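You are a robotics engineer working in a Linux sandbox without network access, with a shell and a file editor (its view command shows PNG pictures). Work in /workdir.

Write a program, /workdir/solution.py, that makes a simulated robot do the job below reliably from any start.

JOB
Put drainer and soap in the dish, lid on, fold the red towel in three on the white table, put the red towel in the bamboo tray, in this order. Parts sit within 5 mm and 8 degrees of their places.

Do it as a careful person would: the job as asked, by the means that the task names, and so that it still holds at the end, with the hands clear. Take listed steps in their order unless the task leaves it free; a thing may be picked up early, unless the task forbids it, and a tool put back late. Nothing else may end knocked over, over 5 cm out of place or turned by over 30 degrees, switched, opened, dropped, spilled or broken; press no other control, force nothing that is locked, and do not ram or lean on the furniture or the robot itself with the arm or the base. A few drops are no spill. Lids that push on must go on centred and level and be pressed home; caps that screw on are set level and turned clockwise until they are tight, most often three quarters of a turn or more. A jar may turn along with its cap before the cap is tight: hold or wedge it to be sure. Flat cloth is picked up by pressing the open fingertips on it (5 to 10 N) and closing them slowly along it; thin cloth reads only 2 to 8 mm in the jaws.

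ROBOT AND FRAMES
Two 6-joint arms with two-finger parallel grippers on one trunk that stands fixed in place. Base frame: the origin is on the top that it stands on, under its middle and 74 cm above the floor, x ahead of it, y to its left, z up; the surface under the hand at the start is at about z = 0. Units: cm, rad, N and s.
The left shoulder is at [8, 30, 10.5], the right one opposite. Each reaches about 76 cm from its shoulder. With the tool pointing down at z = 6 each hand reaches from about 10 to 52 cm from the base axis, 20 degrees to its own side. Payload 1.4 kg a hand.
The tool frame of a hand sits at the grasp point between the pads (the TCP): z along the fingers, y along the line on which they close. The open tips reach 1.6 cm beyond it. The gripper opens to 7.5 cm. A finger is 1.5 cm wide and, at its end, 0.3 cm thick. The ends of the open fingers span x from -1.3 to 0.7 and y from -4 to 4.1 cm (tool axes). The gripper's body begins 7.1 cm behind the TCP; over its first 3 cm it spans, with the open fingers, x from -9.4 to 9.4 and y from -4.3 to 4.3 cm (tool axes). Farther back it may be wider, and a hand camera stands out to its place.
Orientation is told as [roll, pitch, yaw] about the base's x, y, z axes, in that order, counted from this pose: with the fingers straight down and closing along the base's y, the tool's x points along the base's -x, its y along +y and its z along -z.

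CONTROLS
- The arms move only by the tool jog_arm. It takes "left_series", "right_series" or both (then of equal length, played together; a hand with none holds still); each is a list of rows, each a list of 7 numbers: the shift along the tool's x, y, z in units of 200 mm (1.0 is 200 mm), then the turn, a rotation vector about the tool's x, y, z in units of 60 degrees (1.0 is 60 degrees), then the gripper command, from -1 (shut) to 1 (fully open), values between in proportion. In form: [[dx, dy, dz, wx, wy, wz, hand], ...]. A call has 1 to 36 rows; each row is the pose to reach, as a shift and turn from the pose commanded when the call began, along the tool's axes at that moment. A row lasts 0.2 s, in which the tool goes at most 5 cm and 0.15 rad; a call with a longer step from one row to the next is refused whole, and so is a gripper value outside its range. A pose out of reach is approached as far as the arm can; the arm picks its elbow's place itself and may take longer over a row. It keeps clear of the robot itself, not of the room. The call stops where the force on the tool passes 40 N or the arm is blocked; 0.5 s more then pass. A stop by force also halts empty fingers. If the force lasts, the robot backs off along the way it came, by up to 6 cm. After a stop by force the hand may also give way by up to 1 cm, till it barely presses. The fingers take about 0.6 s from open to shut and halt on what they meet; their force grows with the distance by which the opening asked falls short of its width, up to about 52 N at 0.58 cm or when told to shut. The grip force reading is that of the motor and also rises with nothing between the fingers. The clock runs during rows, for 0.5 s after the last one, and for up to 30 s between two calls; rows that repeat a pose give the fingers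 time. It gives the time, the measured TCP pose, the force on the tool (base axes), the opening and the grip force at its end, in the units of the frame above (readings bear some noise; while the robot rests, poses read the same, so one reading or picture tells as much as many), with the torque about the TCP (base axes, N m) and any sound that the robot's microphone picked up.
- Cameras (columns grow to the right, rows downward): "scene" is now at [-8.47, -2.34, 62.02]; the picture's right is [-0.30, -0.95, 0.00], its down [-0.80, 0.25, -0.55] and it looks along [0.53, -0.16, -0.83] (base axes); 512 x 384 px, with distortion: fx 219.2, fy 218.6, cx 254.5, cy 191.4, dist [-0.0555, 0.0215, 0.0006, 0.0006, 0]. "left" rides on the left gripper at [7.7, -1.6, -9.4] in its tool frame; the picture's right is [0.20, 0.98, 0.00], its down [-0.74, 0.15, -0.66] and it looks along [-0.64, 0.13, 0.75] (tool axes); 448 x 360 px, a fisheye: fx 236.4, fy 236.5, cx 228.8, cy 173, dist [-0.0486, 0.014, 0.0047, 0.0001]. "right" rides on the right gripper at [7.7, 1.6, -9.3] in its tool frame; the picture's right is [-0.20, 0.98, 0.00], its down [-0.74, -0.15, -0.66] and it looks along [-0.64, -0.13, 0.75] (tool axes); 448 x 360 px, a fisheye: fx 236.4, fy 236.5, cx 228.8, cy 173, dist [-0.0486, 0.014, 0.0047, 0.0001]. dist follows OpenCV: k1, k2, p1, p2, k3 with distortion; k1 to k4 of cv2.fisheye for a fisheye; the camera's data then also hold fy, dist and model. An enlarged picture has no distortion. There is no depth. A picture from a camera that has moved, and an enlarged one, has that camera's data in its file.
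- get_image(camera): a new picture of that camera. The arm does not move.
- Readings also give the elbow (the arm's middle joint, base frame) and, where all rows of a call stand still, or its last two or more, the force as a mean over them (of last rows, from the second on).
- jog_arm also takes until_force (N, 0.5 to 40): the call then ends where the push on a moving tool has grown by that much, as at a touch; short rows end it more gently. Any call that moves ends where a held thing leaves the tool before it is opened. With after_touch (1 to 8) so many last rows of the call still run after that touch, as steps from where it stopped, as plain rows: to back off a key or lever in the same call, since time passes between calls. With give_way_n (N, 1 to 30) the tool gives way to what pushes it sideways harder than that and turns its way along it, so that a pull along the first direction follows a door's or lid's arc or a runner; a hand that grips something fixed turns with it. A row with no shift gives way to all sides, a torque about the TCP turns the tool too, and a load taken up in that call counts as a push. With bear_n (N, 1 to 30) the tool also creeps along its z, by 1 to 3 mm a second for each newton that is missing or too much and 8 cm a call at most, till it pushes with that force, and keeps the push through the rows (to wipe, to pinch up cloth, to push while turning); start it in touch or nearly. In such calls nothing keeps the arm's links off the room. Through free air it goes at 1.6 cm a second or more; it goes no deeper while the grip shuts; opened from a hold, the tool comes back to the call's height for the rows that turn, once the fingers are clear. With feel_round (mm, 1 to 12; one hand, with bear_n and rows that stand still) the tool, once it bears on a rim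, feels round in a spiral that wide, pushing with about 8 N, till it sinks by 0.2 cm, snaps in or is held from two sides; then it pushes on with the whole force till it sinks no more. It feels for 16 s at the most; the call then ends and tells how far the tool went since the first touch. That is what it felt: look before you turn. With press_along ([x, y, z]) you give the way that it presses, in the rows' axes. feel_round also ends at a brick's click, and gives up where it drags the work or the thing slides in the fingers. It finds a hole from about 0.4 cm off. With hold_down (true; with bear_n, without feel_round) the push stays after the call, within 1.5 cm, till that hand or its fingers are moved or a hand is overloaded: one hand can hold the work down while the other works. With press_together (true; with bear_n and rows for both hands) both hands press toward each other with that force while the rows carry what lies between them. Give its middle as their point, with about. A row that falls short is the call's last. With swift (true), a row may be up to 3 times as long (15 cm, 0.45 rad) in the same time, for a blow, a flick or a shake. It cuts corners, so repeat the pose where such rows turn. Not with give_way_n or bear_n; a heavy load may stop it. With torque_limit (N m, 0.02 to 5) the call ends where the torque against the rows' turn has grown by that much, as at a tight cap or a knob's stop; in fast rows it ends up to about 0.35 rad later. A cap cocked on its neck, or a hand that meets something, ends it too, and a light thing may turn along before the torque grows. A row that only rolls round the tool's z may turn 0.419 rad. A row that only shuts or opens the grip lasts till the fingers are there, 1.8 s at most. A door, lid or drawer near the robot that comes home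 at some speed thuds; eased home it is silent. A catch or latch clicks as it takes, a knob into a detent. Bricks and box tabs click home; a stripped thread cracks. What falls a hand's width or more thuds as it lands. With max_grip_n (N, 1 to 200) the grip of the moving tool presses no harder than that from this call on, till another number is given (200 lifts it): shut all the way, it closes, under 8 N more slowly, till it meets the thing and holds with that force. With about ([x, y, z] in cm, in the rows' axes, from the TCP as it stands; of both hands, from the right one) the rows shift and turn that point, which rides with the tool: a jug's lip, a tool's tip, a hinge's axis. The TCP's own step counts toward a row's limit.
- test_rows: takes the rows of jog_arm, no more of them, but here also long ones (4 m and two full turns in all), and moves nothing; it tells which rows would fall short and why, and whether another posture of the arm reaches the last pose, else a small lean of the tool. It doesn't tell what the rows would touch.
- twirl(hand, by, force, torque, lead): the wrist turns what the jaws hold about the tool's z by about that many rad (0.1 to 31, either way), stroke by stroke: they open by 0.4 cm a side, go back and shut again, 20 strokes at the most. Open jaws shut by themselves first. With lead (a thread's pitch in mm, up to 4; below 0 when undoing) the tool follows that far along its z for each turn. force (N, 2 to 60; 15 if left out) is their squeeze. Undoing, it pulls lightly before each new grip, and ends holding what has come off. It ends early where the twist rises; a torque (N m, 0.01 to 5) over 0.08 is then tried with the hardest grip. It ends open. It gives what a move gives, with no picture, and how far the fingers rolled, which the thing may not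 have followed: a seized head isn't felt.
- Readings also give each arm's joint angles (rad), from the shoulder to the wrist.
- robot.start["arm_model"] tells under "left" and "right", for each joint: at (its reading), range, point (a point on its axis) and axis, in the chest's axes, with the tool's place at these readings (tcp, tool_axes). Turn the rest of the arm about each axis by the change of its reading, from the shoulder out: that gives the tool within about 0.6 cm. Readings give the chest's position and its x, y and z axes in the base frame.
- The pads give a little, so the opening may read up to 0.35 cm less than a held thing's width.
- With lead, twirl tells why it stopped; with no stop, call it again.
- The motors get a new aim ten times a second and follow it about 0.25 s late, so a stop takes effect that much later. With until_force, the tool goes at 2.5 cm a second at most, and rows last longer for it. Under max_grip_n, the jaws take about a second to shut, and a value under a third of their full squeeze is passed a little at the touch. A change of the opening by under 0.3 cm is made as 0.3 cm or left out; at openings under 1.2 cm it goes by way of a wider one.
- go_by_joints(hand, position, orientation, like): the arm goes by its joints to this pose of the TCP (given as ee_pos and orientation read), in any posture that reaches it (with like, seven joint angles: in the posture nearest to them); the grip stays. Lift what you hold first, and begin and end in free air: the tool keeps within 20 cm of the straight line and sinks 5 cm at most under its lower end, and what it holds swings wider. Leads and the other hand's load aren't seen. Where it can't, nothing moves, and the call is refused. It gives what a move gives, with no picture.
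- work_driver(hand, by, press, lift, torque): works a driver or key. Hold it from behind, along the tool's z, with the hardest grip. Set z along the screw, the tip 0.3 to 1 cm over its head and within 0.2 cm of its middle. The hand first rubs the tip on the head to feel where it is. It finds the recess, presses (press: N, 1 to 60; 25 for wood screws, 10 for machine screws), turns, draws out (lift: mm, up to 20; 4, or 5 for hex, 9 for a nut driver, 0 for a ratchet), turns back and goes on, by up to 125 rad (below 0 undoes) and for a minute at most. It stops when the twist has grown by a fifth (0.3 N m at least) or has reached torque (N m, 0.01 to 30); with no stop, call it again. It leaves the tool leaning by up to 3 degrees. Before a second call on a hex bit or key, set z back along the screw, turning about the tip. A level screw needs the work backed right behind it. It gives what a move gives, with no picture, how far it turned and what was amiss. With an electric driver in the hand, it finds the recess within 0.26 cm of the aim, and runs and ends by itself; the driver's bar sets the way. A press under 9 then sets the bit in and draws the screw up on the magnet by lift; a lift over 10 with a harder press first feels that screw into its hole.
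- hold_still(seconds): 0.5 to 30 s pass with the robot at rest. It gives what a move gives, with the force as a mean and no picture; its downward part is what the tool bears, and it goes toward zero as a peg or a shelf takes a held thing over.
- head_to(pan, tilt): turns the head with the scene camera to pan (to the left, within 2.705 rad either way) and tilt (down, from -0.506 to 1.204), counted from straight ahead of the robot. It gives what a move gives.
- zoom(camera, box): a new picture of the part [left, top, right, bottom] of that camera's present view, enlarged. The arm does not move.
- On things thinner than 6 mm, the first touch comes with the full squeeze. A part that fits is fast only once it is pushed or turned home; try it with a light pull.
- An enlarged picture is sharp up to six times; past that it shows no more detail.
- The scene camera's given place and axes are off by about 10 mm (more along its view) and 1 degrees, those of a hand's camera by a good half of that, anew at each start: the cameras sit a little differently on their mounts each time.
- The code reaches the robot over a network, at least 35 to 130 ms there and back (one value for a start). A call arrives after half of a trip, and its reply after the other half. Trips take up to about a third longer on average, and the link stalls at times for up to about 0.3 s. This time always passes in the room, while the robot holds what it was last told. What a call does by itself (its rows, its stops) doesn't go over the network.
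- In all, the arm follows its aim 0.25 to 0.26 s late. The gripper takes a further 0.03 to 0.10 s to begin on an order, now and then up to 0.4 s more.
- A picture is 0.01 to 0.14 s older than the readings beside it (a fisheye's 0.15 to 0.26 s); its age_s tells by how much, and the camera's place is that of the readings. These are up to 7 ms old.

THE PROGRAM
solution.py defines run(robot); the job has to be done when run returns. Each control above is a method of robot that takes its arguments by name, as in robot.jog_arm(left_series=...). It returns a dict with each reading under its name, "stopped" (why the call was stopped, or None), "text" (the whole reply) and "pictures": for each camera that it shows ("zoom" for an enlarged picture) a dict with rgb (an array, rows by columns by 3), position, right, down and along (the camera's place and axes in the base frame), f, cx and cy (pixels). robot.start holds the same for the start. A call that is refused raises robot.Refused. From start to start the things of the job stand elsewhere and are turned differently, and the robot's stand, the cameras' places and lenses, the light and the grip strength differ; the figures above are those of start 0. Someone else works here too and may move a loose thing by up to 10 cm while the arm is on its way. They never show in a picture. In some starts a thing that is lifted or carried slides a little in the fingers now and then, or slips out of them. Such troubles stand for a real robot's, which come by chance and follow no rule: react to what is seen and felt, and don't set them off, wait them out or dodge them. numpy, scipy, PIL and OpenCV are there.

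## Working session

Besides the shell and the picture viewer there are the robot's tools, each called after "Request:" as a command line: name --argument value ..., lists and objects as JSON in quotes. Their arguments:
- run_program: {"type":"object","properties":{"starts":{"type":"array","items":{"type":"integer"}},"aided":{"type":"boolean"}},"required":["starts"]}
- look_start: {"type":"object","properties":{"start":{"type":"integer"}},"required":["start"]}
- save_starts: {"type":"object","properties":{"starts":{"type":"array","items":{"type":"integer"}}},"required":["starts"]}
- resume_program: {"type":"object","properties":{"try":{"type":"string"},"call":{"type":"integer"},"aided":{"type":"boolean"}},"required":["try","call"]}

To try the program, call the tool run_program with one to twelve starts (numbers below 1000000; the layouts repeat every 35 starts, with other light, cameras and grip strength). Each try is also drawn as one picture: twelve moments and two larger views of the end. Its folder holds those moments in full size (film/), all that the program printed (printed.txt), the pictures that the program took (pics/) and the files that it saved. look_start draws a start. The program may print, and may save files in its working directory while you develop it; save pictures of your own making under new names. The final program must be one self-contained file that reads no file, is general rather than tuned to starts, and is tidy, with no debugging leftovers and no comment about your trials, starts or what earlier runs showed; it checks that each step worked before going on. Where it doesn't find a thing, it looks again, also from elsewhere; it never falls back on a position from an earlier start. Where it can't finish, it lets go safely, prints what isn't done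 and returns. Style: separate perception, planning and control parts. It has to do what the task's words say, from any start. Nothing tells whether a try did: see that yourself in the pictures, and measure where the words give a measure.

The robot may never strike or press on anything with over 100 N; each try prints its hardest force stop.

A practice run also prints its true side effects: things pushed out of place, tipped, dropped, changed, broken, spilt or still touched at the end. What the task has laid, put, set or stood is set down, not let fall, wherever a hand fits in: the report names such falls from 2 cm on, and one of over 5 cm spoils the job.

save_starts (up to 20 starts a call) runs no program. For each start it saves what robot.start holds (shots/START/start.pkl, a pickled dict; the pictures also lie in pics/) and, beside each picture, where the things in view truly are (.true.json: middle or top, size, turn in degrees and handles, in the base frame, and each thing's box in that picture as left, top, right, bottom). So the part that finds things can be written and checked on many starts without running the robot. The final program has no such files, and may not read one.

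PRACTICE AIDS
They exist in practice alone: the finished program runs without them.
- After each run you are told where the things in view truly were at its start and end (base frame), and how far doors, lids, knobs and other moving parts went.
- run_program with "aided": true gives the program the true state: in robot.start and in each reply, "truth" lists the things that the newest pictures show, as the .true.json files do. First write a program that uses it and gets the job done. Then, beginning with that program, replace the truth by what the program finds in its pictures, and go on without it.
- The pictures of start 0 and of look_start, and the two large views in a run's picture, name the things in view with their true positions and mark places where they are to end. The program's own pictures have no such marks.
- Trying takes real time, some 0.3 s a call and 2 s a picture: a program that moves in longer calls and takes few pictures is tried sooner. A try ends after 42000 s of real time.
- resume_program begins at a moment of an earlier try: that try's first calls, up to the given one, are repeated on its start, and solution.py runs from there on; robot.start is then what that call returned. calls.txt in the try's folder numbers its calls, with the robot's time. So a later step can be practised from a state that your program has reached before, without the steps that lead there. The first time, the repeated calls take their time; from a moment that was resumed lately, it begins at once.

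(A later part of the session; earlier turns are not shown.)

```bash
cd /workdir/dev/src && cat 52_plan_parts.py 60_job.py
```

```text
# ======================================================================================================================
# Planning: moving the parts
# ======================================================================================================================

@dataclass(frozen=True)
class Handling:
    """How a part is handled.

    It is held at `hold_height` with the tips `depth` farther on; its foot is carried at `carry_height`, or at
    `over_dish`, and lined up at `last_check`. `widths` tells its width for each turn of the hand, in degrees.
    """
    hold_height: float
    depth: float
    carry_height: float
    over_dish: float
    last_check: float
    widths: dict


HANDLING = {DRAINER: Handling(0.95, 0.35, 3.0, 3.0, 1.8, {0: 5.2, 180: 5.2}),
            SOAP: Handling(1.2, 0.48, 3.2, 3.4, 2.7, {0: 4.0, 180: 4.0, 90: 6.2, 270: 6.2}),
            LID: Handling(5.8, 1.0, 3.0, 5.4, 2.0, dict.fromkeys(range(0, 360, 15), 2.0))}
HOVER = 3.2
ABOVE_RIM = DISH.height + 0.3


@dataclass
class Transfer:
    """One hand's way of taking a part to a goal. `grip` is the tool's pose in the part's frame."""
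    hand: str
    grip: tuple
    width: float
    goal: tuple
    into_dish: bool
    scene: Scene

    @property
    def opening(self):
        return min(self.width + 2.6, OPEN)


class Grips:
    """All the ways of holding a part, as tool poses in the part's frame."""

    def __init__(self, shape):
        handling = HANDLING[shape]
        yaws, tilts = np.array(list(itertools.product(handling.widths, np.arange(-0.825, 0.83, 0.075)))).T
        self.widths = np.array([handling.widths[yaw] for yaw in yaws])
        self.rots = tool_axes(np.radians(yaws), tilts)
        self.tcps = tcp_for(handling.hold_height * UP + handling.depth * self.rots[..., 2], self.rots)
        self.cost = 2 * np.abs(tilts) + 1.5 * (self.widths > 6)

    def costs(self, hand, pose, lift, obstacles):
        """For each grip, how awkward it is with the part at this pose and up to `lift` above; infinite if it can't be."""
        tcps, rots = placed(self.tcps, pose), pose[1] @ self.rots
        allowed = obstacles.clearance(hand, (tcps + lift * UP, rots), 0.0, room=0.04) > 0.5
        for width in np.unique(self.widths):
            pick = allowed & (self.widths == width)
            allowed[pick] = obstacles.clearance(hand, (tcps[pick], rots[pick]), min(width + 2.6, OPEN)) > 0.1
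        joints = inverse(hand, tcps, rots)
        cost = 3 * np.maximum(0.25 - joint_room(joints), 0) + 0.08 * joints[:, 5] ** 2
        for farther in (1.0, 2.2):
            cost += 0.4 * (joint_room(inverse(hand, tcps + at_height(farther * direction(bearing(hand, tcps)), lift), rots)) < 0.02)
        return np.where(allowed, cost, np.inf)


def footprint(shape, pose, margin=0.3):
    """Spheres along the lower edge of a thing, for one pose or an array of them."""
    ring = at_height(square_grid((0, 0), 1, 0.5).reshape(-1, 2) * (shape.half - 0.5), 0.5)
    return pose[0][..., None, :] + ring @ np.swapaxes(pose[1], -1, -2), np.full(len(ring), 0.5 + margin)


def body_gap(points):
    """How far points near the table are from the arms' base plates and the camera pole."""
    plates = np.abs(np.abs(points[..., :2]) - (6, 30)) - (4.5, 10.5)
    return np.minimum(np.linalg.norm(np.maximum(plates, 0), axis=-1), distance(points, (0, 0)) - 5.5)


def carry_path(shape, hand, grip, start, goal, scene, most_lean=0.0):
    """Tool poses that take a held part, level and low, from one pose to another, or None."""
    obstacles = Obstacles(scene, without=(shape,))
    vias = np.vstack([(start[0] + goal[0])[:2] / 2, square_grid((30, 0), 60, 4.0).reshape(-1, 2)])
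    lengths = distance(vias, start[0]) + distance(vias, goal[0])
    vias = vias[np.argsort(lengths)][np.sort(lengths) < lengths[0] + 30]
    turn = wrap(yaw_of(goal) - yaw_of(start))
    for extra, via in itertools.product((0.0, 5.0), vias):
        height = HANDLING[shape].carry_height + extra
        counts = [int(distance(via, end[0]) / 2.5) + 2 for end in (start, goal)]
        places = resample([at_height(point, height) for point in (start[0], via, goal[0])], counts)
        places = np.vstack([at_height(start[0], height), places, goal[0]])
        for end in (start[0], goal[0]):
            places[:-1, 2] = np.maximum(places[:-1, 2], end[2] - 0.3 * np.maximum(distance(places[:-1], end) - 11, 0))
        if table_margin(scene.table, places).min() < 2:
            continue
        along = np.linspace(0, 1, len(places))
        for by, power, lean in itertools.product((turn, turn - 2 * np.pi * np.sign(turn)), (1.0, 2.5, 0.4),
                                                 np.arange(0, most_lean + 1e-6, 0.06)):
            rots = turn_about(2, yaw_of(start) + by * along ** power)
            poses = leaning(hand, (places + rots @ grip[0] + lean * shape.half[0] * UP, rots @ grip[1]), lean)
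            joints = inverse(hand, *poses)
            if joint_room(joints).min() > 0.03 and np.abs(np.diff(joints, axis=0)).max() < 1.2:
                feet = footprint(shape, (places, rots))
                if min(obstacles.gap(*feet).min(), body_gap(feet[0]).min() + 1.5, obstacles.arm_gap(hand, joints, 0).min() - 0.5) > 0:
                    return list(zip(*poses))
    return None


def spare_places(shape, scene, near):
    """Free places on the table for a part, the nearest first."""
    places = square_grid((30, 0), 60, 4.0).reshape(-1, 2)
    radius = np.linalg.norm(shape.half) + 1.5
    gaps = Obstacles(scene, without=(shape,)).gap(at_height(places, 0.0)[:, None], np.array([radius]))
    places = places[(gaps > 0) & (table_margin(scene.table, places) > radius) & (body_gap(places) > radius)]
    return places[np.argsort(distance(places, scene.poses[shape][0]) + 0.6 * distance(places, near))]


def plan_transfer(shape, scene, into_dish):
    """The way to move a part, if need be with the hand brushing the towel."""
    for share in (1.0, 0.6, 0.2):
        transfer = transfer_among(shape, replace(scene, cloth=scene.cloth * [1, 1, share] - (1 - share) * UP), into_dish)
        if transfer:
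            return transfer
    raise Failed(f"no hand can move the {shape.name}")


def transfer_among(shape, scene, into_dish):
    """The way to put a part in the dish or, if that is not wanted or can't be done in one go, to a place from which it can."""
    grips, start, seat = Grips(shape), scene.poses[shape], scene.seat(shape)
    near = [other for other in (DISH, DRAINER, SOAP) if other in scene.poses and
            distance(scene.poses[other][0], seat[0]) < 2.5]
    at_start = Obstacles(scene, without=(shape, *near) if distance(start[0], seat[0]) < 6 else (shape,))
    at_seat, elsewhere = Obstacles(scene, without=(shape, *near)), Obstacles(scene, without=(shape,))
    seats = [(seat[0], turn_about(2, turn) @ seat[1]) for turn in (0, np.pi)]
    picks = {hand: grips.costs(hand, start, HOVER, at_start) + grips.cost for hand in HANDS}
    lift = HANDLING[shape].over_dish - SEAT[shape]
    puts = {(hand, k): grips.costs(hand, seats[k], lift, at_seat) for hand in HANDS for k in (0, 1)}

    lifted = (at_height(start[0], HANDLING[shape].over_dish if distance(start[0], seat[0]) < 12 else 0.0), start[1])

    def best_of(options, into_dish):
        ranked = sorted(((cost[index], index, hand, goal) for hand, goal, cost in options
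                         for index in np.argsort(cost)[:3] if np.isfinite(cost[index])), key=lambda option: option[0])
        for _, index, hand, goal in ranked[:5]:
            grip = grips.tcps[index], grips.rots[index]
            height = HANDLING[shape].over_dish if into_dish else HANDLING[shape].carry_height
            if carry_path(shape, hand, grip, lifted, (at_height(goal[0], height), goal[1]), scene):
                return Transfer(hand, grip, grips.widths[index], goal, into_dish, scene)
        return None

    transfer = into_dish and best_of([(hand, seats[k], picks[hand] + cost + 0.15 * abs(wrap(yaw_of(seats[k]) - yaw_of(start))))
                                      for (hand, k), cost in puts.items()], True)
    if transfer:
        return transfer
    finishes = {hand: np.minimum(puts[hand, 0], puts[hand, 1]) + grips.cost for hand in HANDS}
    options = []
    for xy in spare_places(shape, scene, seat[0])[:90:2]:
        for yaw in yaw_of(start) + np.radians(np.arange(0, 360, 30)):
            goal = standing(xy, yaw)
            costs = {hand: grips.costs(hand, goal, HOVER + 2, elsewhere) for hand in HANDS}
            after = min((costs[hand] + finishes[hand]).min() for hand in HANDS) + 0.03 * distance(xy, start[0])
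            options += [(hand, goal, picks[hand] + costs[hand] + after) for hand in HANDS]
    return best_of(options, False)


def lined_up(tool, part, dish, height):
    """The tool's pose that brings the held part square over the dish; all three poses are as one picture shows them."""
    local = compose(inverted(dish), part)
    level = turn_about(2, yaw_of(dish))
    spin = -wrap(yaw_of(local), np.pi)
    lean = np.cross(local[1][:, 2], UP)
    lean *= max(1 - 0.06 / max(np.linalg.norm(lean), 1e-6), 0)
    turn = level @ turn_about(2, spin) @ rotation_matrix(lean) @ level.T
    return part[0] + level @ (height * UP - local[0]) + turn @ (tool[0] - part[0]), turn @ tool[1]


def lowest_tip(tool):
    """The height of the lowest corner of the fingertips."""
    return placed(FINGER[:3], tool)[:, 2].min()


# ======================================================================================================================
# The job: getting about and looking round
# ======================================================================================================================

class Workplace:
    """The robot at its table: moves the hands through free air and keeps the scene up to date."""

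    HEAD_TILT = 1.0

    def __init__(self, robot):
        self.arms = Arms(robot)
        self.eyes = Eyes(self.arms)
        self.scene = None
        self.pan = None

    def begin(self):
        """Draws both arms back, sets the scene camera right and finds the table."""
        self.play({hand: np.linspace(self.arms.joints(hand), PARKED, 30) for hand in HANDS}, OPEN)
        self.turn_head(0.0)
        if not self.eyes.calibrate_scene():
            self.eyes.calibrate_scene()
        self.scene = Scene(find_table(self.eyes.look("scene")))
        note('table', self.scene.table[0], np.degrees(yaw_of(self.scene.table)), self.eyes.correction['scene'])

    def turn_head(self, pan):
        if pan != self.pan:
            self.arms.call("head_to", pan=pan, tilt=self.HEAD_TILT)
            self.pan = pan

    def play(self, paths, opening):
        """Moves the arms together along paths of joint angles."""
        count = int(max(rows_needed(hand, path)[-1] for hand, path in paths.items())) + 1
        poses = {hand: [(*forward(hand, joints), opening) for joints in spread_over(hand, path, count)]
                 for hand, path in paths.items()}
        if not self.arms.follow(poses):
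            raise Failed("an arm was stopped on its way")

    def travel(self, hand, joints, opening, scene=None):
        """Takes an empty hand to these joint angles, round all that is known to be in the way."""
        if joints is None or joint_room(joints) < 0:
            raise Failed(f"the {hand} hand cannot reach its aim")
        start, other = inverse(hand, *self.arms.aim[hand]), other_hand(hand)
        start = self.arms.joints(hand) if joint_room(start) < -0.05 else start
        if np.abs(joints - start).max() > 0.03:
            path = joint_path(hand, start, joints, opening, Obstacles(scene or self.scene),
                              arm_spheres(other, self.arms.joints(other), OPEN))
            if path is None:
                raise Failed(f"the {hand} arm finds no free way")
            self.play({hand: path}, opening)

    def park(self, swing=0.0):
        """Draws the arms back, swung outward by this angle, the one that is farther from there first."""
        goal = PARKED - [swing, 0, 0, 0, 0, 0]
        for hand in sorted(HANDS, key=lambda hand: -np.abs(self.arms.joints(hand) - goal).sum()):
            self.travel(hand, goal, OPEN)

    def viewpoints(self):
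        """Brings one camera after another into place: the head's past the arms, then those of the hands."""
        for swing, pan in ((0.0, 0.0), (0.9, 0.0), (-0.5, 0.0), (0.9, -0.6), (0.9, 0.6)):
            self.park(swing)
            self.turn_head(pan)
            yield "scene"
        for hand, swing in itertools.product(HANDS[::-1], (0.8, 0.0, -0.8)):
            self.park()
            self.travel(hand, LOOKOUT - [swing, 0, 0, 0, 0, 0], OPEN)
            yield hand

    def survey(self, shapes):
        """Finds these things and the towel, from as many viewpoints as it takes."""
        missing = list(shapes)
        for count, camera in enumerate(self.viewpoints()):
            whole = self.eyes.look(camera)
            for shape in list(missing):
                pose = find_thing(self.eyes, camera, whole, shape, self.scene)
                if pose is not None:
                    self.scene.poses[shape] = pose
                    missing.remove(shape)
            if count == 0:
                self.scene.cloth = cloth_points(whole, self.scene.table)
                self.scene.clutter = find_clutter(whole, self.scene)
            if not missing:
                return
        raise Failed(f"the {missing[0].name} is nowhere to be seen")


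# ======================================================================================================================
# The job: the soap dish
# ======================================================================================================================

class Assembly:
    """Puts the drainer, the soap and the lid in their places."""

    ORDER = (DRAINER, SOAP, LID)
    GRIP_FORCE = 25

    def __init__(self, workplace):
        self.place, self.arms, self.eyes = workplace, workplace.arms, workplace.eyes
        self.held = None

    def run(self):
        """Moves one part after another until both a hand's camera and the head's show them all in their places."""
        scene, seated = self.place.scene, 0
        for _ in range(14):
            shape = next((later for later in self.ORDER[:seated:-1] if scene.over_dish(later)), self.ORDER[seated])
            try:
                error = self.move(shape, shape is self.ORDER[seated] and not scene.over_dish(LID))
            except Failed as reason:
                note('failed', reason)
                error = self.let_go(shape)
            self.place.survey((DISH, LID))
            if not scene.over_dish(LID):
                self.place.survey((SOAP, DRAINER))
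            note('seat error', shape.name, scene.seat_error(shape), error, truth_error(shape))
            if error is not None and self.close_enough((error + scene.seat_error(shape)) / 2, 0.42):
                seated += 1
            while not all(self.close_enough(scene.seat_error(part), 0.9) for part in self.ORDER[:seated]) and not scene.over_dish(LID):
                seated -= 1
            if seated == len(self.ORDER):
                return
        raise Failed(f"the {self.ORDER[seated].name} is not in its place")

    @staticmethod
    def close_enough(error, limit):
        return np.linalg.norm(error[:2]) < limit and abs(error[2]) < limit / 4

    def move(self, shape, into_dish):
        """Takes a part to the dish or to a spare place. If it now sits in the dish, tells how far off it is."""
        transfer = plan_transfer(shape, self.place.scene, into_dish)
        note('plan', shape.name, transfer.hand, np.arccos(-transfer.grip[1][2, 2]), transfer.width, transfer.into_dish)
        dish = self.preview(transfer) if shape is LID and transfer.into_dish else None
        self.take(shape, transfer)
        return self.seat(shape, dish) if transfer.into_dish else self.set_aside(shape, transfer.goal)

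    def preview(self, transfer):
        """The dish as the hand sees it from where it will hold the lid, which then hides most of it."""
        hand, scene = transfer.hand, transfer.scene
        over = compose((at_height(transfer.goal[0], HANDLING[LID].over_dish), transfer.goal[1]), transfer.grip)
        self.place.travel(hand, inverse(hand, *over), OPEN, scene)
        return fit_by_hand(self.eyes.look(hand), DISH, scene.poses, 2.0)

    def take(self, shape, transfer):
        """Grips the part where the hand's camera shows it, and lifts it."""
        hand, poses, start = transfer.hand, dict(transfer.scene.poses), transfer.scene.poses[shape]
        if transfer.scene.over_dish(shape):
            transfer.grip = raised(transfer.grip, max(ABOVE_RIM - lowest_tip(compose(start, transfer.grip)), 0))
        self.place.travel(hand, reaching(hand, raised(compose(start, transfer.grip), HOVER), 0.3), OPEN, transfer.scene)
        for reach, height in ((2.0, 1.3), (0.0, 0.0)):
            poses[shape] = fit_by_hand(self.eyes.look(hand), shape, poses, reach)
            self.arms.settle({hand: (*raised(compose(poses[shape], transfer.grip), height), transfer.opening)})
        if np.linalg.norm(self.arms.pose(hand)[0] - compose(poses[shape], transfer.grip)[0]) > 0.45:
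            self.arms.settle({hand: compose(poses[shape], transfer.grip)})
        note('at grip', self.arms.pose(hand)[0] - compose(poses[shape], transfer.grip)[0])
        self.arms.set_jaws([hand], 0.0, max_grip_n=self.GRIP_FORCE)
        self.held = transfer
        if not self.holding():
            self.release()
            raise Failed(f"the fingers did not close on the {shape.name}")
        near_dish = distance(start[0], poses[DISH][0]) < 12
        height = HANDLING[shape].over_dish if near_dish else HANDLING[shape].carry_height
        self.arms.settle({hand: raised(self.arms.pose(hand), height - start[0][2])})
        transfer.grip = compose(inverted(self.in_hand(shape, self.eyes.look(hand), poses[DISH])), self.arms.pose(hand))

    def holding(self):
        note('width', self.arms.width(self.held.hand), self.arms.reading[self.held.hand + '_gripper_force'])
        return abs(self.arms.width(self.held.hand) - self.held.width) < 0.7

    def held_pose(self):
        return compose(self.arms.pose(self.held.hand), inverted(self.held.grip))

    def in_hand(self, shape, view, dish):
        """Where the picture shows the part that is in the fingers."""
        if not self.holding():
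            raise Failed(f"the {shape.name} has slipped")
        return fit_by_hand(view, shape, {**self.held.scene.poses, shape: self.held_pose(), DISH: dish}, 0.0, IN_HAND)

    def carry(self, shape, goal):
        held = self.held
        path = carry_path(shape, held.hand, held.grip, self.held_pose(), goal, held.scene, most_lean=0.12)
        if path is None:
            raise Failed(f"there is no way to carry the {shape.name}")
        if not self.arms.follow({held.hand: path}, shift=3.0):
            raise Failed(f"carrying the {shape.name} was cut short")

    def seat(self, shape, previewed):
        """Carries the part over the dish, lines it up by the hand's camera, sets it down and looks how it sits."""
        transfer, handling = self.held, HANDLING[shape]
        hand, dish = transfer.hand, previewed or transfer.scene.poses[DISH]
        self.carry(shape, (at_height(transfer.goal[0], handling.over_dish), transfer.goal[1]))
        height = handling.over_dish
        for count in range(8):
            view = self.eyes.look(hand)
            part = self.in_hand(shape, view, dish)
            dish = fit_by_hand(view, DISH, {DISH: previewed or dish, shape: part}, 0.0 if count or previewed else 1.6,
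                               REVISITED if previewed else NEXT_SIGHT if count else FIRST_SIGHT)
            tool, off = self.arms.pose(hand), distance(compose(inverted(dish), part)[0], (0, 0))
            note('relative', compose(inverted(dish), part)[0], np.degrees(wrap(yaw_of(part) - yaw_of(dish), np.pi)), 'true', truth_error(shape))
            if height == handling.last_check and off < 0.12 + 0.025 * count:
                break
            if off < 0.3 + 0.1 * count:
                height = handling.last_check
            self.arms.settle({hand: lined_up(tool, part, dish, height)}, shift=1.0)
        else:
            raise Failed(f"the {shape.name} cannot be lined up")
        tips = lowest_tip(compose(inverted(part), tool))
        down = lined_up(tool, part, dish, max(SEAT[shape] - 0.05, ABOVE_RIM - tips))
        self.arms.settle({hand: down}, shift=0.7)
        if shape is LID:
            self.rock(hand, down)
        self.release()
        self.place.scene.poses[shape] = transfer.goal
        return seating_error(self.eyes.look(hand), shape, dish)

    def rock(self, hand, pose):
        """Presses lightly and goes round in a small circle, so that the lid finds its way over the rim."""
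        middle, rot = pressing(hand, forward(hand, reaching(hand, pose, 0.16)), 2.5)
        ring = 0.5 * at_height(direction(np.arange(0, 7.1, 0.785)), 0)
        self.arms.follow({hand: [(middle + step, rot) for step in (0, *ring, 0)]})

    def set_aside(self, shape, goal):
        self.carry(shape, (at_height(goal[0], HANDLING[shape].carry_height), goal[1]))
        self.arms.settle({self.held.hand: compose(raised(goal, -0.3), self.held.grip)}, shift=1.0)
        self.release()
        self.place.scene.poses[shape] = goal

    def release(self):
        """Opens the fingers and lifts them; where something keeps them from opening, tries again a little higher."""
        hand, self.held = self.held.hand, None
        opening = min(self.arms.width(hand) + 1.9, OPEN)
        for _ in range(4):
            self.arms.set_jaws([hand], opening)
            if self.arms.width(hand) > opening - 0.7:
                break
            note('blocked', self.arms.width(hand))
            self.arms.set_jaws([hand], 0.0)
            self.arms.settle({hand: raised(self.arms.pose(hand), 0.35)})
        self.arms.settle({hand: raised(self.arms.pose(hand), HOVER)}, shift=1.5, max_grip_n=200)

    def let_go(self, shape):
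        """After a mishap: sets down what is still in the fingers, on a free place nearby."""
        if self.held and self.arms.width(self.held.hand) > 1.0:
            now = self.held_pose()
            scene = replace(self.held.scene, poses={**self.held.scene.poses, shape: now})
            for xy in spare_places(shape, scene, now[0])[:20]:
                try:
                    return self.set_aside(shape, standing(xy, yaw_of(now)))
                except Failed:
                    continue
        if self.held:
            self.release()
```

```bash
cd /workdir/dev/src && cat 54_plan_towel.py; 
```

```text
# ======================================================================================================================
# Planning: handling the towel
# ======================================================================================================================
# The hands work abreast along the heading of a site. A stroke is a list of legs, each played without a stop, and a leg
# is a list of marks (ahead, height) for the fingertips.

@dataclass(frozen=True)
class Nip:
    """A way of pinching an edge of the cloth, `inset` from its corner, which may stand up by as much as `rise`.

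    The outer finger leans down and lands `beyond` the edge; the hand moves inward by `slide`, presses and shuts. The
    jaws then read at least `thickness`.
    """
    opening: float = 4.8
    beyond: float = 1.0
    lean: float = 0.09
    inset: float = 0.0
    rise: float = 0.0
    slide: float = 0.0
    press: float = 10.0
    thickness: float = 0.15

    @property
    def depth(self):
        return self.opening / 2 - self.beyond

    @property
    def height(self):
        return self.opening / 2 * np.sin(self.lean)


AT_CORNER = Nip(beyond=1.1, inset=2.0, rise=4.0)
AT_EDGE = Nip(inset=1.6)
AT_STACK = Nip(opening=7.2, beyond=1.2, lean=0.25, slide=2.5, press=5.0, thickness=0.85)
SPREAD_HALF, FOLD_HALF = WIDTH / 2 - AT_CORNER.inset, WIDTH / 2 - AT_EDGE.inset - 0.2
LIFTED, CLOTH_HOVER = 4.0, 6.5

SPREAD = [[(7, 48)], [(2, 42), (-9, 36), (-26, 22.5), (-23, 4.5)]]
TOUCH_DOWN = [[(-2, 47)], [(1.5, 42.5), (9.5, 38), (15, 35.5)]]
SHAKE_OUT = [[(-14, 47)], [(-10.5, 42.5), (-2.5, 37), (5, 31)]]
ZIGZAG = [[(15, 29.2)], [(11, 27.5), (-3, 13.6)], [(2.4, 12.8), (6.5, 11.1), (9.7, 8.1), (11.8, 2.6)]]
LAY_IN = [[(-17, 33)], [(-12, 27), (-5, 21), (9, 7), (10.7, 3.6)]]

TILTS = np.arange(-0.7, 0.71, 0.1)
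SITES = np.array(list(itertools.product(range(10, 62, 2), range(-30, 42, 2), np.radians(range(-70, 71, 10)))))
SWINGS = np.array(list(itertools.product(np.arange(-2.04, 2.1, 0.12), np.arange(-0.9, 0.91, 0.15), np.arange(-0.8, 0.81, 0.2))))
SWUNG = turn_about(2, SWINGS[:, 2]) @ turn_about(0, SWINGS[:, 1]) @ turn_about(1, SWINGS[:, 0])
FEW_SWINGS = np.all(np.abs(wrap(SWINGS, np.array([0.36, 0.3, 0.4]))) < 0.01, 1) & (np.abs(SWINGS[:, 1:]).max(1) < 0.7)
# The cost of swinging the tool about the held edge, about the line of travel and about the vertical.
LOOSE, HANGING, LANDING = np.array([0.01, 0.1, 0.1]), np.array([0.01, 0.6, 0.3]), np.array([3.0, 5.0, 5.0])


@dataclass
class Pinch:
    """Where a hand takes the cloth, and the tool's orientation: as it is there, and as it is to be in a site's axes."""
    corner: Corner
    spot: np.ndarray
    outward: float
    rot: np.ndarray
    grip: np.ndarray
    nip: Nip
    cost: float


@dataclass
class Hold:
    """Cloth in one hand or both: each tool's orientation in a site's axes, and half the way from hand to hand.

    While the towel hangs, the left hand stays lower than the right one by `slant`.
    """
    grips: dict
    half: float
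    hanging: np.ndarray
    landing: np.ndarray
    slant: float = 0.0


def rigid_things(scene, without=()):
    return Obstacles(replace(scene, cloth=np.zeros((0, 3))), without)


def pinch_costs(hand, spots, outward, nip, obstacles):
    """For places and the headings of the outer finger: the tool's possible orientations, and how awkward each is."""
    flips, tilts = np.array(list(itertools.product((-np.pi / 2, np.pi / 2), TILTS))).T
    rots = (turn_about(2, outward) @ turn_about(1, nip.lean))[..., None, :, :] @ tool_axes(flips, tilts)
    tcps = tcp_for(at_height(spots, nip.height)[..., None, :], rots)
    gaps = obstacles.clearance(hand, (tcps, rots), nip.opening)
    allowed = gaps > 0.8
    for step in (2.5 * UP, at_height(-nip.slide * direction(outward), 0.0)[..., None, :]):
        allowed &= joint_room(inverse(hand, tcps + step, rots)) > 0.03
    cost = 0.5 * np.abs(tilts) + 2 * tilts ** 2 + 0.5 * hinge(2.5 - gaps) + 3 * hinge(0.25 - joint_room(inverse(hand, tcps, rots)))
    for farther in (1.0, 2.2):
        cost += 0.3 * (joint_room(inverse(hand, tcps + at_height(farther * direction(bearing(hand, tcps)), 2.0), rots)) < 0.02)
    return rots, np.where(allowed, cost, np.inf)


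def strain(hand, sites, marks, half, grips, stiffness):
    """For each site, how far the tool has to swing from its grip to get to these marks."""
    rots = turn_about(2, sites[:, 2])[:, None] @ SWUNG[FEW_SWINGS] @ grips[..., None, :, :]
    total = 0.0
    for ahead, height in marks:
        tips = at_height(at_site(sites, ahead, SIDE[hand] * half), height)
        room = joint_room(inverse(hand, tcp_for(tips[:, None], rots), rots))
        total += (SWINGS[FEW_SWINGS] ** 2 @ stiffness + 2 * hinge(0.25 - room) + 20 * (room < 0.08)).min(1)
        total += sum(0.15 * hinge(19 - distance(tips, arm_base(either))) for either in HANDS)
    return total


def steer(hand, start, tips, yaws, grip, stiffness, obstacles, others):
    """Poses along a path of the fingertips that keep the arm in reach and clear, and that turn smoothly; or None."""
    layers, last, total = [], inverse(hand, *start)[None], np.zeros(1)
    last_turn = Rotation.from_matrix(start[1]).as_quat()[None]
    for tip, yaw, weights, other in zip(tips, yaws, stiffness, others):
        options, cost = turn_about(2, yaw) @ SWUNG @ grip, SWINGS ** 2 @ weights
        joints = inverse(hand, tcp_for(tip, options), options)
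        keep = np.flatnonzero(joint_room(joints) > 0.08)
        keep = keep[np.argsort(cost[keep])[:500]]
        centres, radii = spheres = arm_spheres(hand, joints[keep])
        gaps = [own_gap(spheres) - 1.5, sphere_gap(spheres, other) - 2.5, (centres[:, 9:-6, 2] - radii[9:-6]).min(-1),
                obstacles.gap(centres[:, 9:-6], radii[9:-6])]
        keep = keep[np.min(gaps, 0) > 1.0]
        if not len(keep):
            return None
        turn = Rotation.from_matrix(options[keep]).as_quat()
        through = total + (2 * np.arccos(np.clip(np.abs(turn @ last_turn.T), 0, 1))) ** 2
        through[np.abs(joints[keep, None] - last).max(-1) > 1.3] = np.inf
        total, last, last_turn = through.min(1) + cost[keep], joints[keep], turn
        layers.append((options[keep], through.argmin(1)))
    pick, chosen = total.argmin(), []
    for options, came_from in reversed(layers):
        chosen.append(options[pick])
        pick = came_from[pick]
    return [(tcp_for(tip, rot), rot) for tip, rot in zip(tips, reversed(chosen))] if np.isfinite(total.min()) else None


def plan_stroke(hold, poses, yaw, site, stroke, obstacles):
    """For each leg of a stroke, the paths of the holding hands, which start at these poses and with this heading; or None."""
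    tips = np.array([tip_of(poses[hand]) for hand in hold.grips])
    last = np.array([*tips.mean(0)[:2], yaw, distance(tips[0], tips[-1]) / 2, tips[:, 2].max()])
    legs = []
    for marks in stroke:
        stations = [last] + [np.array([*at_site(site, ahead, 0), site[2], hold.half, height]) for ahead, height in marks]
        if stations[1][4] > last[4] + 20:
            stations.insert(1, last + (stations[1] - last) * ([0.3, 0.3, 0.4, 0.4, 0.42] if hold.half else [0, 0, 0, 0, 1]))
            stations[1][:2] -= (0 if hold.half else 10) * direction(yaw)
        steps = np.linalg.norm(np.diff(stations, axis=0) * [1, 1, 14, 1, 1], axis=1)
        legs.append(resample(stations, (steps / 4).astype(int) + 1))
        last = stations[-1]
    stations, paths = np.concatenate(legs), {}
    stiffness = [hold.hanging] * (len(stations) - 1) + [hold.landing]
    for hand, grip in hold.grips.items():
        other = other_hand(hand)
        others = [arm_spheres(other, inverse(other, *pose)) for pose in paths.get(other, [poses[other]] * len(stations))]
        if other in hold.grips and other not in paths:
            others = [arm_spheres(other, PARKED * [1, 1, 0, 0, 1, 1])] * len(stations)
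        heights = stations[:, 4] - hinge(SIDE[hand] * hold.slant) * np.interp(stations[:, 4], (5, 20), (0, 1))
        tips = at_height(at_site(stations, 0, SIDE[hand] * stations[:, 3]), heights)
        paths[hand] = steer(hand, poses[hand], tips, stations[:, 2], grip, stiffness, obstacles, others)
        if paths[hand] is None:
            return None
    ends = np.cumsum([0] + [len(leg) for leg in legs])
    return [{hand: path[first:last] for hand, path in paths.items()} for first, last in zip(ends, ends[1:])]


def floor_room(scene, sites, near, far, only=None):
    """For each site, how much free table there is round a towel that lies from `near` to `far`, or only round one thing."""
    ahead, across = np.array(list(itertools.product(np.linspace(near, far, 4), np.linspace(-WIDTH / 2, WIDTH / 2, 6)))).T
    points = at_site(sites[:, None], ahead, across)
    obstacles = rigid_things(scene, [shape for shape in scene.poses if only and shape is not only])
    room = obstacles.gap(at_height(points, -20.0), np.zeros(len(ahead)))
    return room if only else np.minimum(room, np.minimum(body_gap(points), table_margin(scene.table, points)).min(-1))


def reach_guess(sites, marks):
    """A quick measure of how far sites are out of both arms' easy reach."""
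    reaches = np.array([distance(at_site(sites, ahead, SIDE[hand] * FOLD_HALF), arm_base(hand)) for hand in HANDS for ahead in marks])
    return 0.1 * hinge(reaches - 48).max(0) + hinge(reaches - 60).max(0) + 0.3 * hinge(19 - reaches).max(0)


def spread_sites(scene):
    """Sites for spreading the towel with its far edge there, the best first."""
    cost = reach_guess(SITES, (0, -24)) + 0.3 * SITES[:, 2] ** 2 + (distance(SITES, (48, 0)) / 30) ** 2
    sites, cost = SITES[cost < 4], cost[cost < 4]
    room = floor_room(scene, sites, -12, 3)
    cost += 0.2 * hinge(3 - room) + 0.6 * hinge(1 - room) + 0.1 * hinge(-floor_room(scene, sites, -30, -12))
    cost += 0.3 * hinge(1.5 - floor_room(scene, sites, -32, -12, DISH)) + 0.15 * hinge(1 - floor_room(scene, sites, 3, 8, DISH))
    sites, cost = sites[np.argsort(cost)[:250]], np.sort(cost)[:250]
    for hand in HANDS:
        for ahead in (-3, 0, 3):
            spots = at_site(sites, ahead - AT_EDGE.depth, SIDE[hand] * FOLD_HALF)
            cost += np.minimum(pinch_costs(hand, spots, sites[:, 2], AT_EDGE, rigid_things(scene))[1].min(-1), 5) / 3
        cost += strain(hand, sites, [SPREAD[0][0], *SPREAD[1][-2:]], SPREAD_HALF, tool_axes(0.0), LOOSE)
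    note('spread site', sites[cost.argmin()], cost.min())
    return sites[np.argsort(cost)]


def fold_sites(scene, grips, near):
    """Sites for folding the towel with its lowest edge there, the best first."""
    cost = reach_guess(SITES, (13, -3)) + 0.3 * SITES[:, 2] ** 2 + (distance(SITES, near) / 30) ** 2
    cost += 5 * hinge(np.abs(wrap(SITES[:, 2] - heading(SITES[:, :2] + (8, 0)))) - 1.0)
    sites, cost = SITES[cost < 4], cost[cost < 4]
    room = floor_room(scene, sites, -2, 18)
    cost += 0.25 * hinge(3 - room) + hinge(1 - room) + 0.2 * hinge(-floor_room(scene, sites, -6, -2))
    sites, cost = sites[np.argsort(cost)[:250]], np.sort(cost)[:250]
    for hand, grip in grips.items():
        cost += strain(hand, sites, [TOUCH_DOWN[0][0], (17, 35), (-5, 13)], FOLD_HALF, grip, HANGING)
        cost += strain(hand, sites, [(10, 2.6), (14, 2.6)], FOLD_HALF, grip, LANDING) / 2
    carrier = min(HANDS, key=lambda hand: distance(arm_base(hand), scene.poses[TRAY][0]))
    ends = [pinch_costs(carrier, at_site(sites, 8, side * (WIDTH / 2 - AT_STACK.depth + 0.7)), sites[:, 2] + side * np.pi / 2,
                        AT_STACK, rigid_things(scene))[1].min(-1) for side in (-1, 1)]
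    cost += np.minimum(np.min(ends, 0), 6)
    note('fold site', sites[cost.argmin()], cost.min())
    return sites[np.argsort(cost)]


def hover_pose(hand, pinch, height):
    joints = reaching(hand, (tcp_for(at_height(pinch.spot, height), pinch.rot), pinch.rot), 0.5)
    if joints is None:
        raise Failed(f"the {hand} hand cannot reach the towel")
    return forward(hand, joints)


def ranked_pinches(hand, corner, side, nip, obstacles, askew=np.zeros(1), later=lambda grips: 0.0):
    """Ways to take an edge at its left (side 1) or right (-1) end, as seen from within, or in its middle (0); the best first.

    The fingers may be turned toward the corner by the angles `askew`; `later` tells the cost of going on with a grip.
    """
    outward = corner.inward + np.pi - side * np.pi / 4
    spot = at_site(np.append(corner.tip, outward), -nip.depth, -side * nip.inset)
    rots, costs = pinch_costs(hand, spot, outward + side * askew, nip, obstacles)
    grips = turn_about(2, np.pi * (side == -SIDE[hand])) @ turn_about(1, -nip.lean) @ turn_about(2, -outward) @ rots
    rots, grips, costs = rots.reshape(-1, 3, 3), grips.reshape(-1, 3, 3), (costs + 1.5 * askew[:, None] ** 2).ravel()
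    costs += later(grips)
    return [Pinch(corner, spot, outward, rots[k], grips[k], nip, costs[k]) for k in np.argsort(costs)[:12] if np.isfinite(costs[k])]


def best_pair(lefts, rights):
    """The best pinches of both hands with which the arms keep clear of each other, or None."""
    for pair in sorted(itertools.product(lefts, rights), key=lambda pair: pair[0].cost + pair[1].cost):
        spheres = [arm_spheres(hand, inverse(hand, *hover_pose(hand, pinch, 2.0)), OPEN) for hand, pinch in zip(HANDS, pair)]
        if sphere_gap(*spheres) > 4.0:
            return dict(zip(HANDS, pair))
    return None


@dataclass
class Move:
    """The towel is taken by these pinches, with the hands abreast of heading `yaw`, and laid down at a site."""
    pinches: dict
    yaw: float
    hold: Hold
    site: np.ndarray


def first_workable(scene, pinches, yaw, hold, sites, stroke):
    poses = {hand: hover_pose(hand, pinches[hand], LIFTED) if hand in pinches else forward(hand, PARKED) for hand in HANDS}
    return next((Move(pinches, yaw, hold, site) for site in sites
                 if plan_stroke(hold, poses, yaw, site, stroke, rigid_things(scene))), None)


def grips_of(pinches):
    return {hand: pinch.grip for hand, pinch in pinches.items()}


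def corner_pinches(hand, corner, side, site, obstacles):
    """Ways to take a corner from which the hand can go on to spread the towel at this site."""
    def later(grips):
        return strain(hand, site[None], [SPREAD[0][0], *SPREAD[1][-2:]], SPREAD_HALF, grips, LOOSE)

    return ranked_pinches(hand, corner, side, AT_CORNER, obstacles, np.radians([-15, 0, 15, 30, 45]), later)


def abreast(pinches):
    return site_between(*(pinches[hand].spot for hand in HANDS))[2]


def plan_spread(towel, scene):
    """Lifts the towel by the likeliest two corners and lays it down with its other end flat; or None."""
    sites, obstacles = spread_sites(scene)[[0, 3, 10, 30, 60]], rigid_things(scene)
    for first, second in towel.likely_edges()[:3]:
        pairs = [best_pair(*(corner_pinches(hand, *end, sites[0], obstacles) for hand, end in zip(HANDS, ends)))
                 for ends in itertools.permutations([(first, -1), (second, 1)])]
        for pinches in sorted(filter(None, pairs), key=lambda pair: sum(pinch.cost for pinch in pair.values()) + 2 * abs(abreast(pair) - sites[0, 2] - 0.2)):
            move = first_workable(scene, pinches, abreast(pinches), Hold(grips_of(pinches), SPREAD_HALF, LOOSE, LOOSE), sites, SHAKE_OUT + SPREAD)
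            if move:
                return move
    return None


def plan_fold(towel, scene):
    """Lifts the towel by a short edge that lies open and lays it down in three layers; or None."""
    for right, left in towel.open_edges():
        edge = site_between(left.tip, right.tip)
        corners = {hand: replace(corner, inward=edge[2] - SIDE[hand] * 0.75 * np.pi) for hand, corner in zip(HANDS, (left, right))}
        pinches = abs(edge[2]) < 1.5 and best_pair(*(ranked_pinches(hand, corners[hand], SIDE[hand], AT_EDGE, rigid_things(scene)) for hand in HANDS))
        if pinches:
            hold = Hold(grips_of(pinches), FOLD_HALF, HANGING, LANDING)
            sites = fold_sites(scene, hold.grips, at_site(edge, -22, 0))[[0, 3, 10, 30, 60]]
            return first_workable(scene, pinches, edge[2], hold, sites, TOUCH_DOWN + ZIGZAG)
    return None


def plan_stow(stack, scene):
    """Lifts the folded towel, which lies at this site, by one end and lays it along the tray; or None."""
    tray, options = scene.poses[TRAY], []
    for hand, yaw in itertools.product(HANDS, stack[2] + np.array([0, np.pi])):
        end = Corner(stack[:2] + stack[3] / 2 * direction(yaw), yaw + np.pi)
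        sites = np.array([[*tray[0][:2], yaw + wrap(yaw_of(tray) - yaw, np.pi) + turn] for turn in (-np.pi, 0, np.pi)])
        for pinch in ranked_pinches(hand, end, 0, AT_STACK, rigid_things(scene)):
            grips = {hand: pinch.grip}
            costs = pinch.cost + strain(hand, sites, [LAY_IN[0][0], LAY_IN[1][1]], 0.0, grips[hand], 3 * HANGING)
            costs += strain(hand, sites, LAY_IN[1][-1:], 0.0, grips[hand], LANDING * [0.2, 1, 1]) + 0.05 * (sites[:, 2] - yaw) ** 2
            options += [(cost, {hand: pinch}, yaw, grips, site) for cost, site in zip(costs, sites) if cost < 4]
    for cost, pinches, yaw, grips, site in sorted(options, key=lambda option: option[0])[:8]:
        move = first_workable(scene, pinches, yaw, Hold(grips, 0.0, HANGING, LANDING * [0.2, 1, 1]), [site], LAY_IN)
        if move:
            note('stow', cost, yaw, site, [np.arcsin(grip[1, 2]) for grip in grips.values()])
            return move
    return None
```

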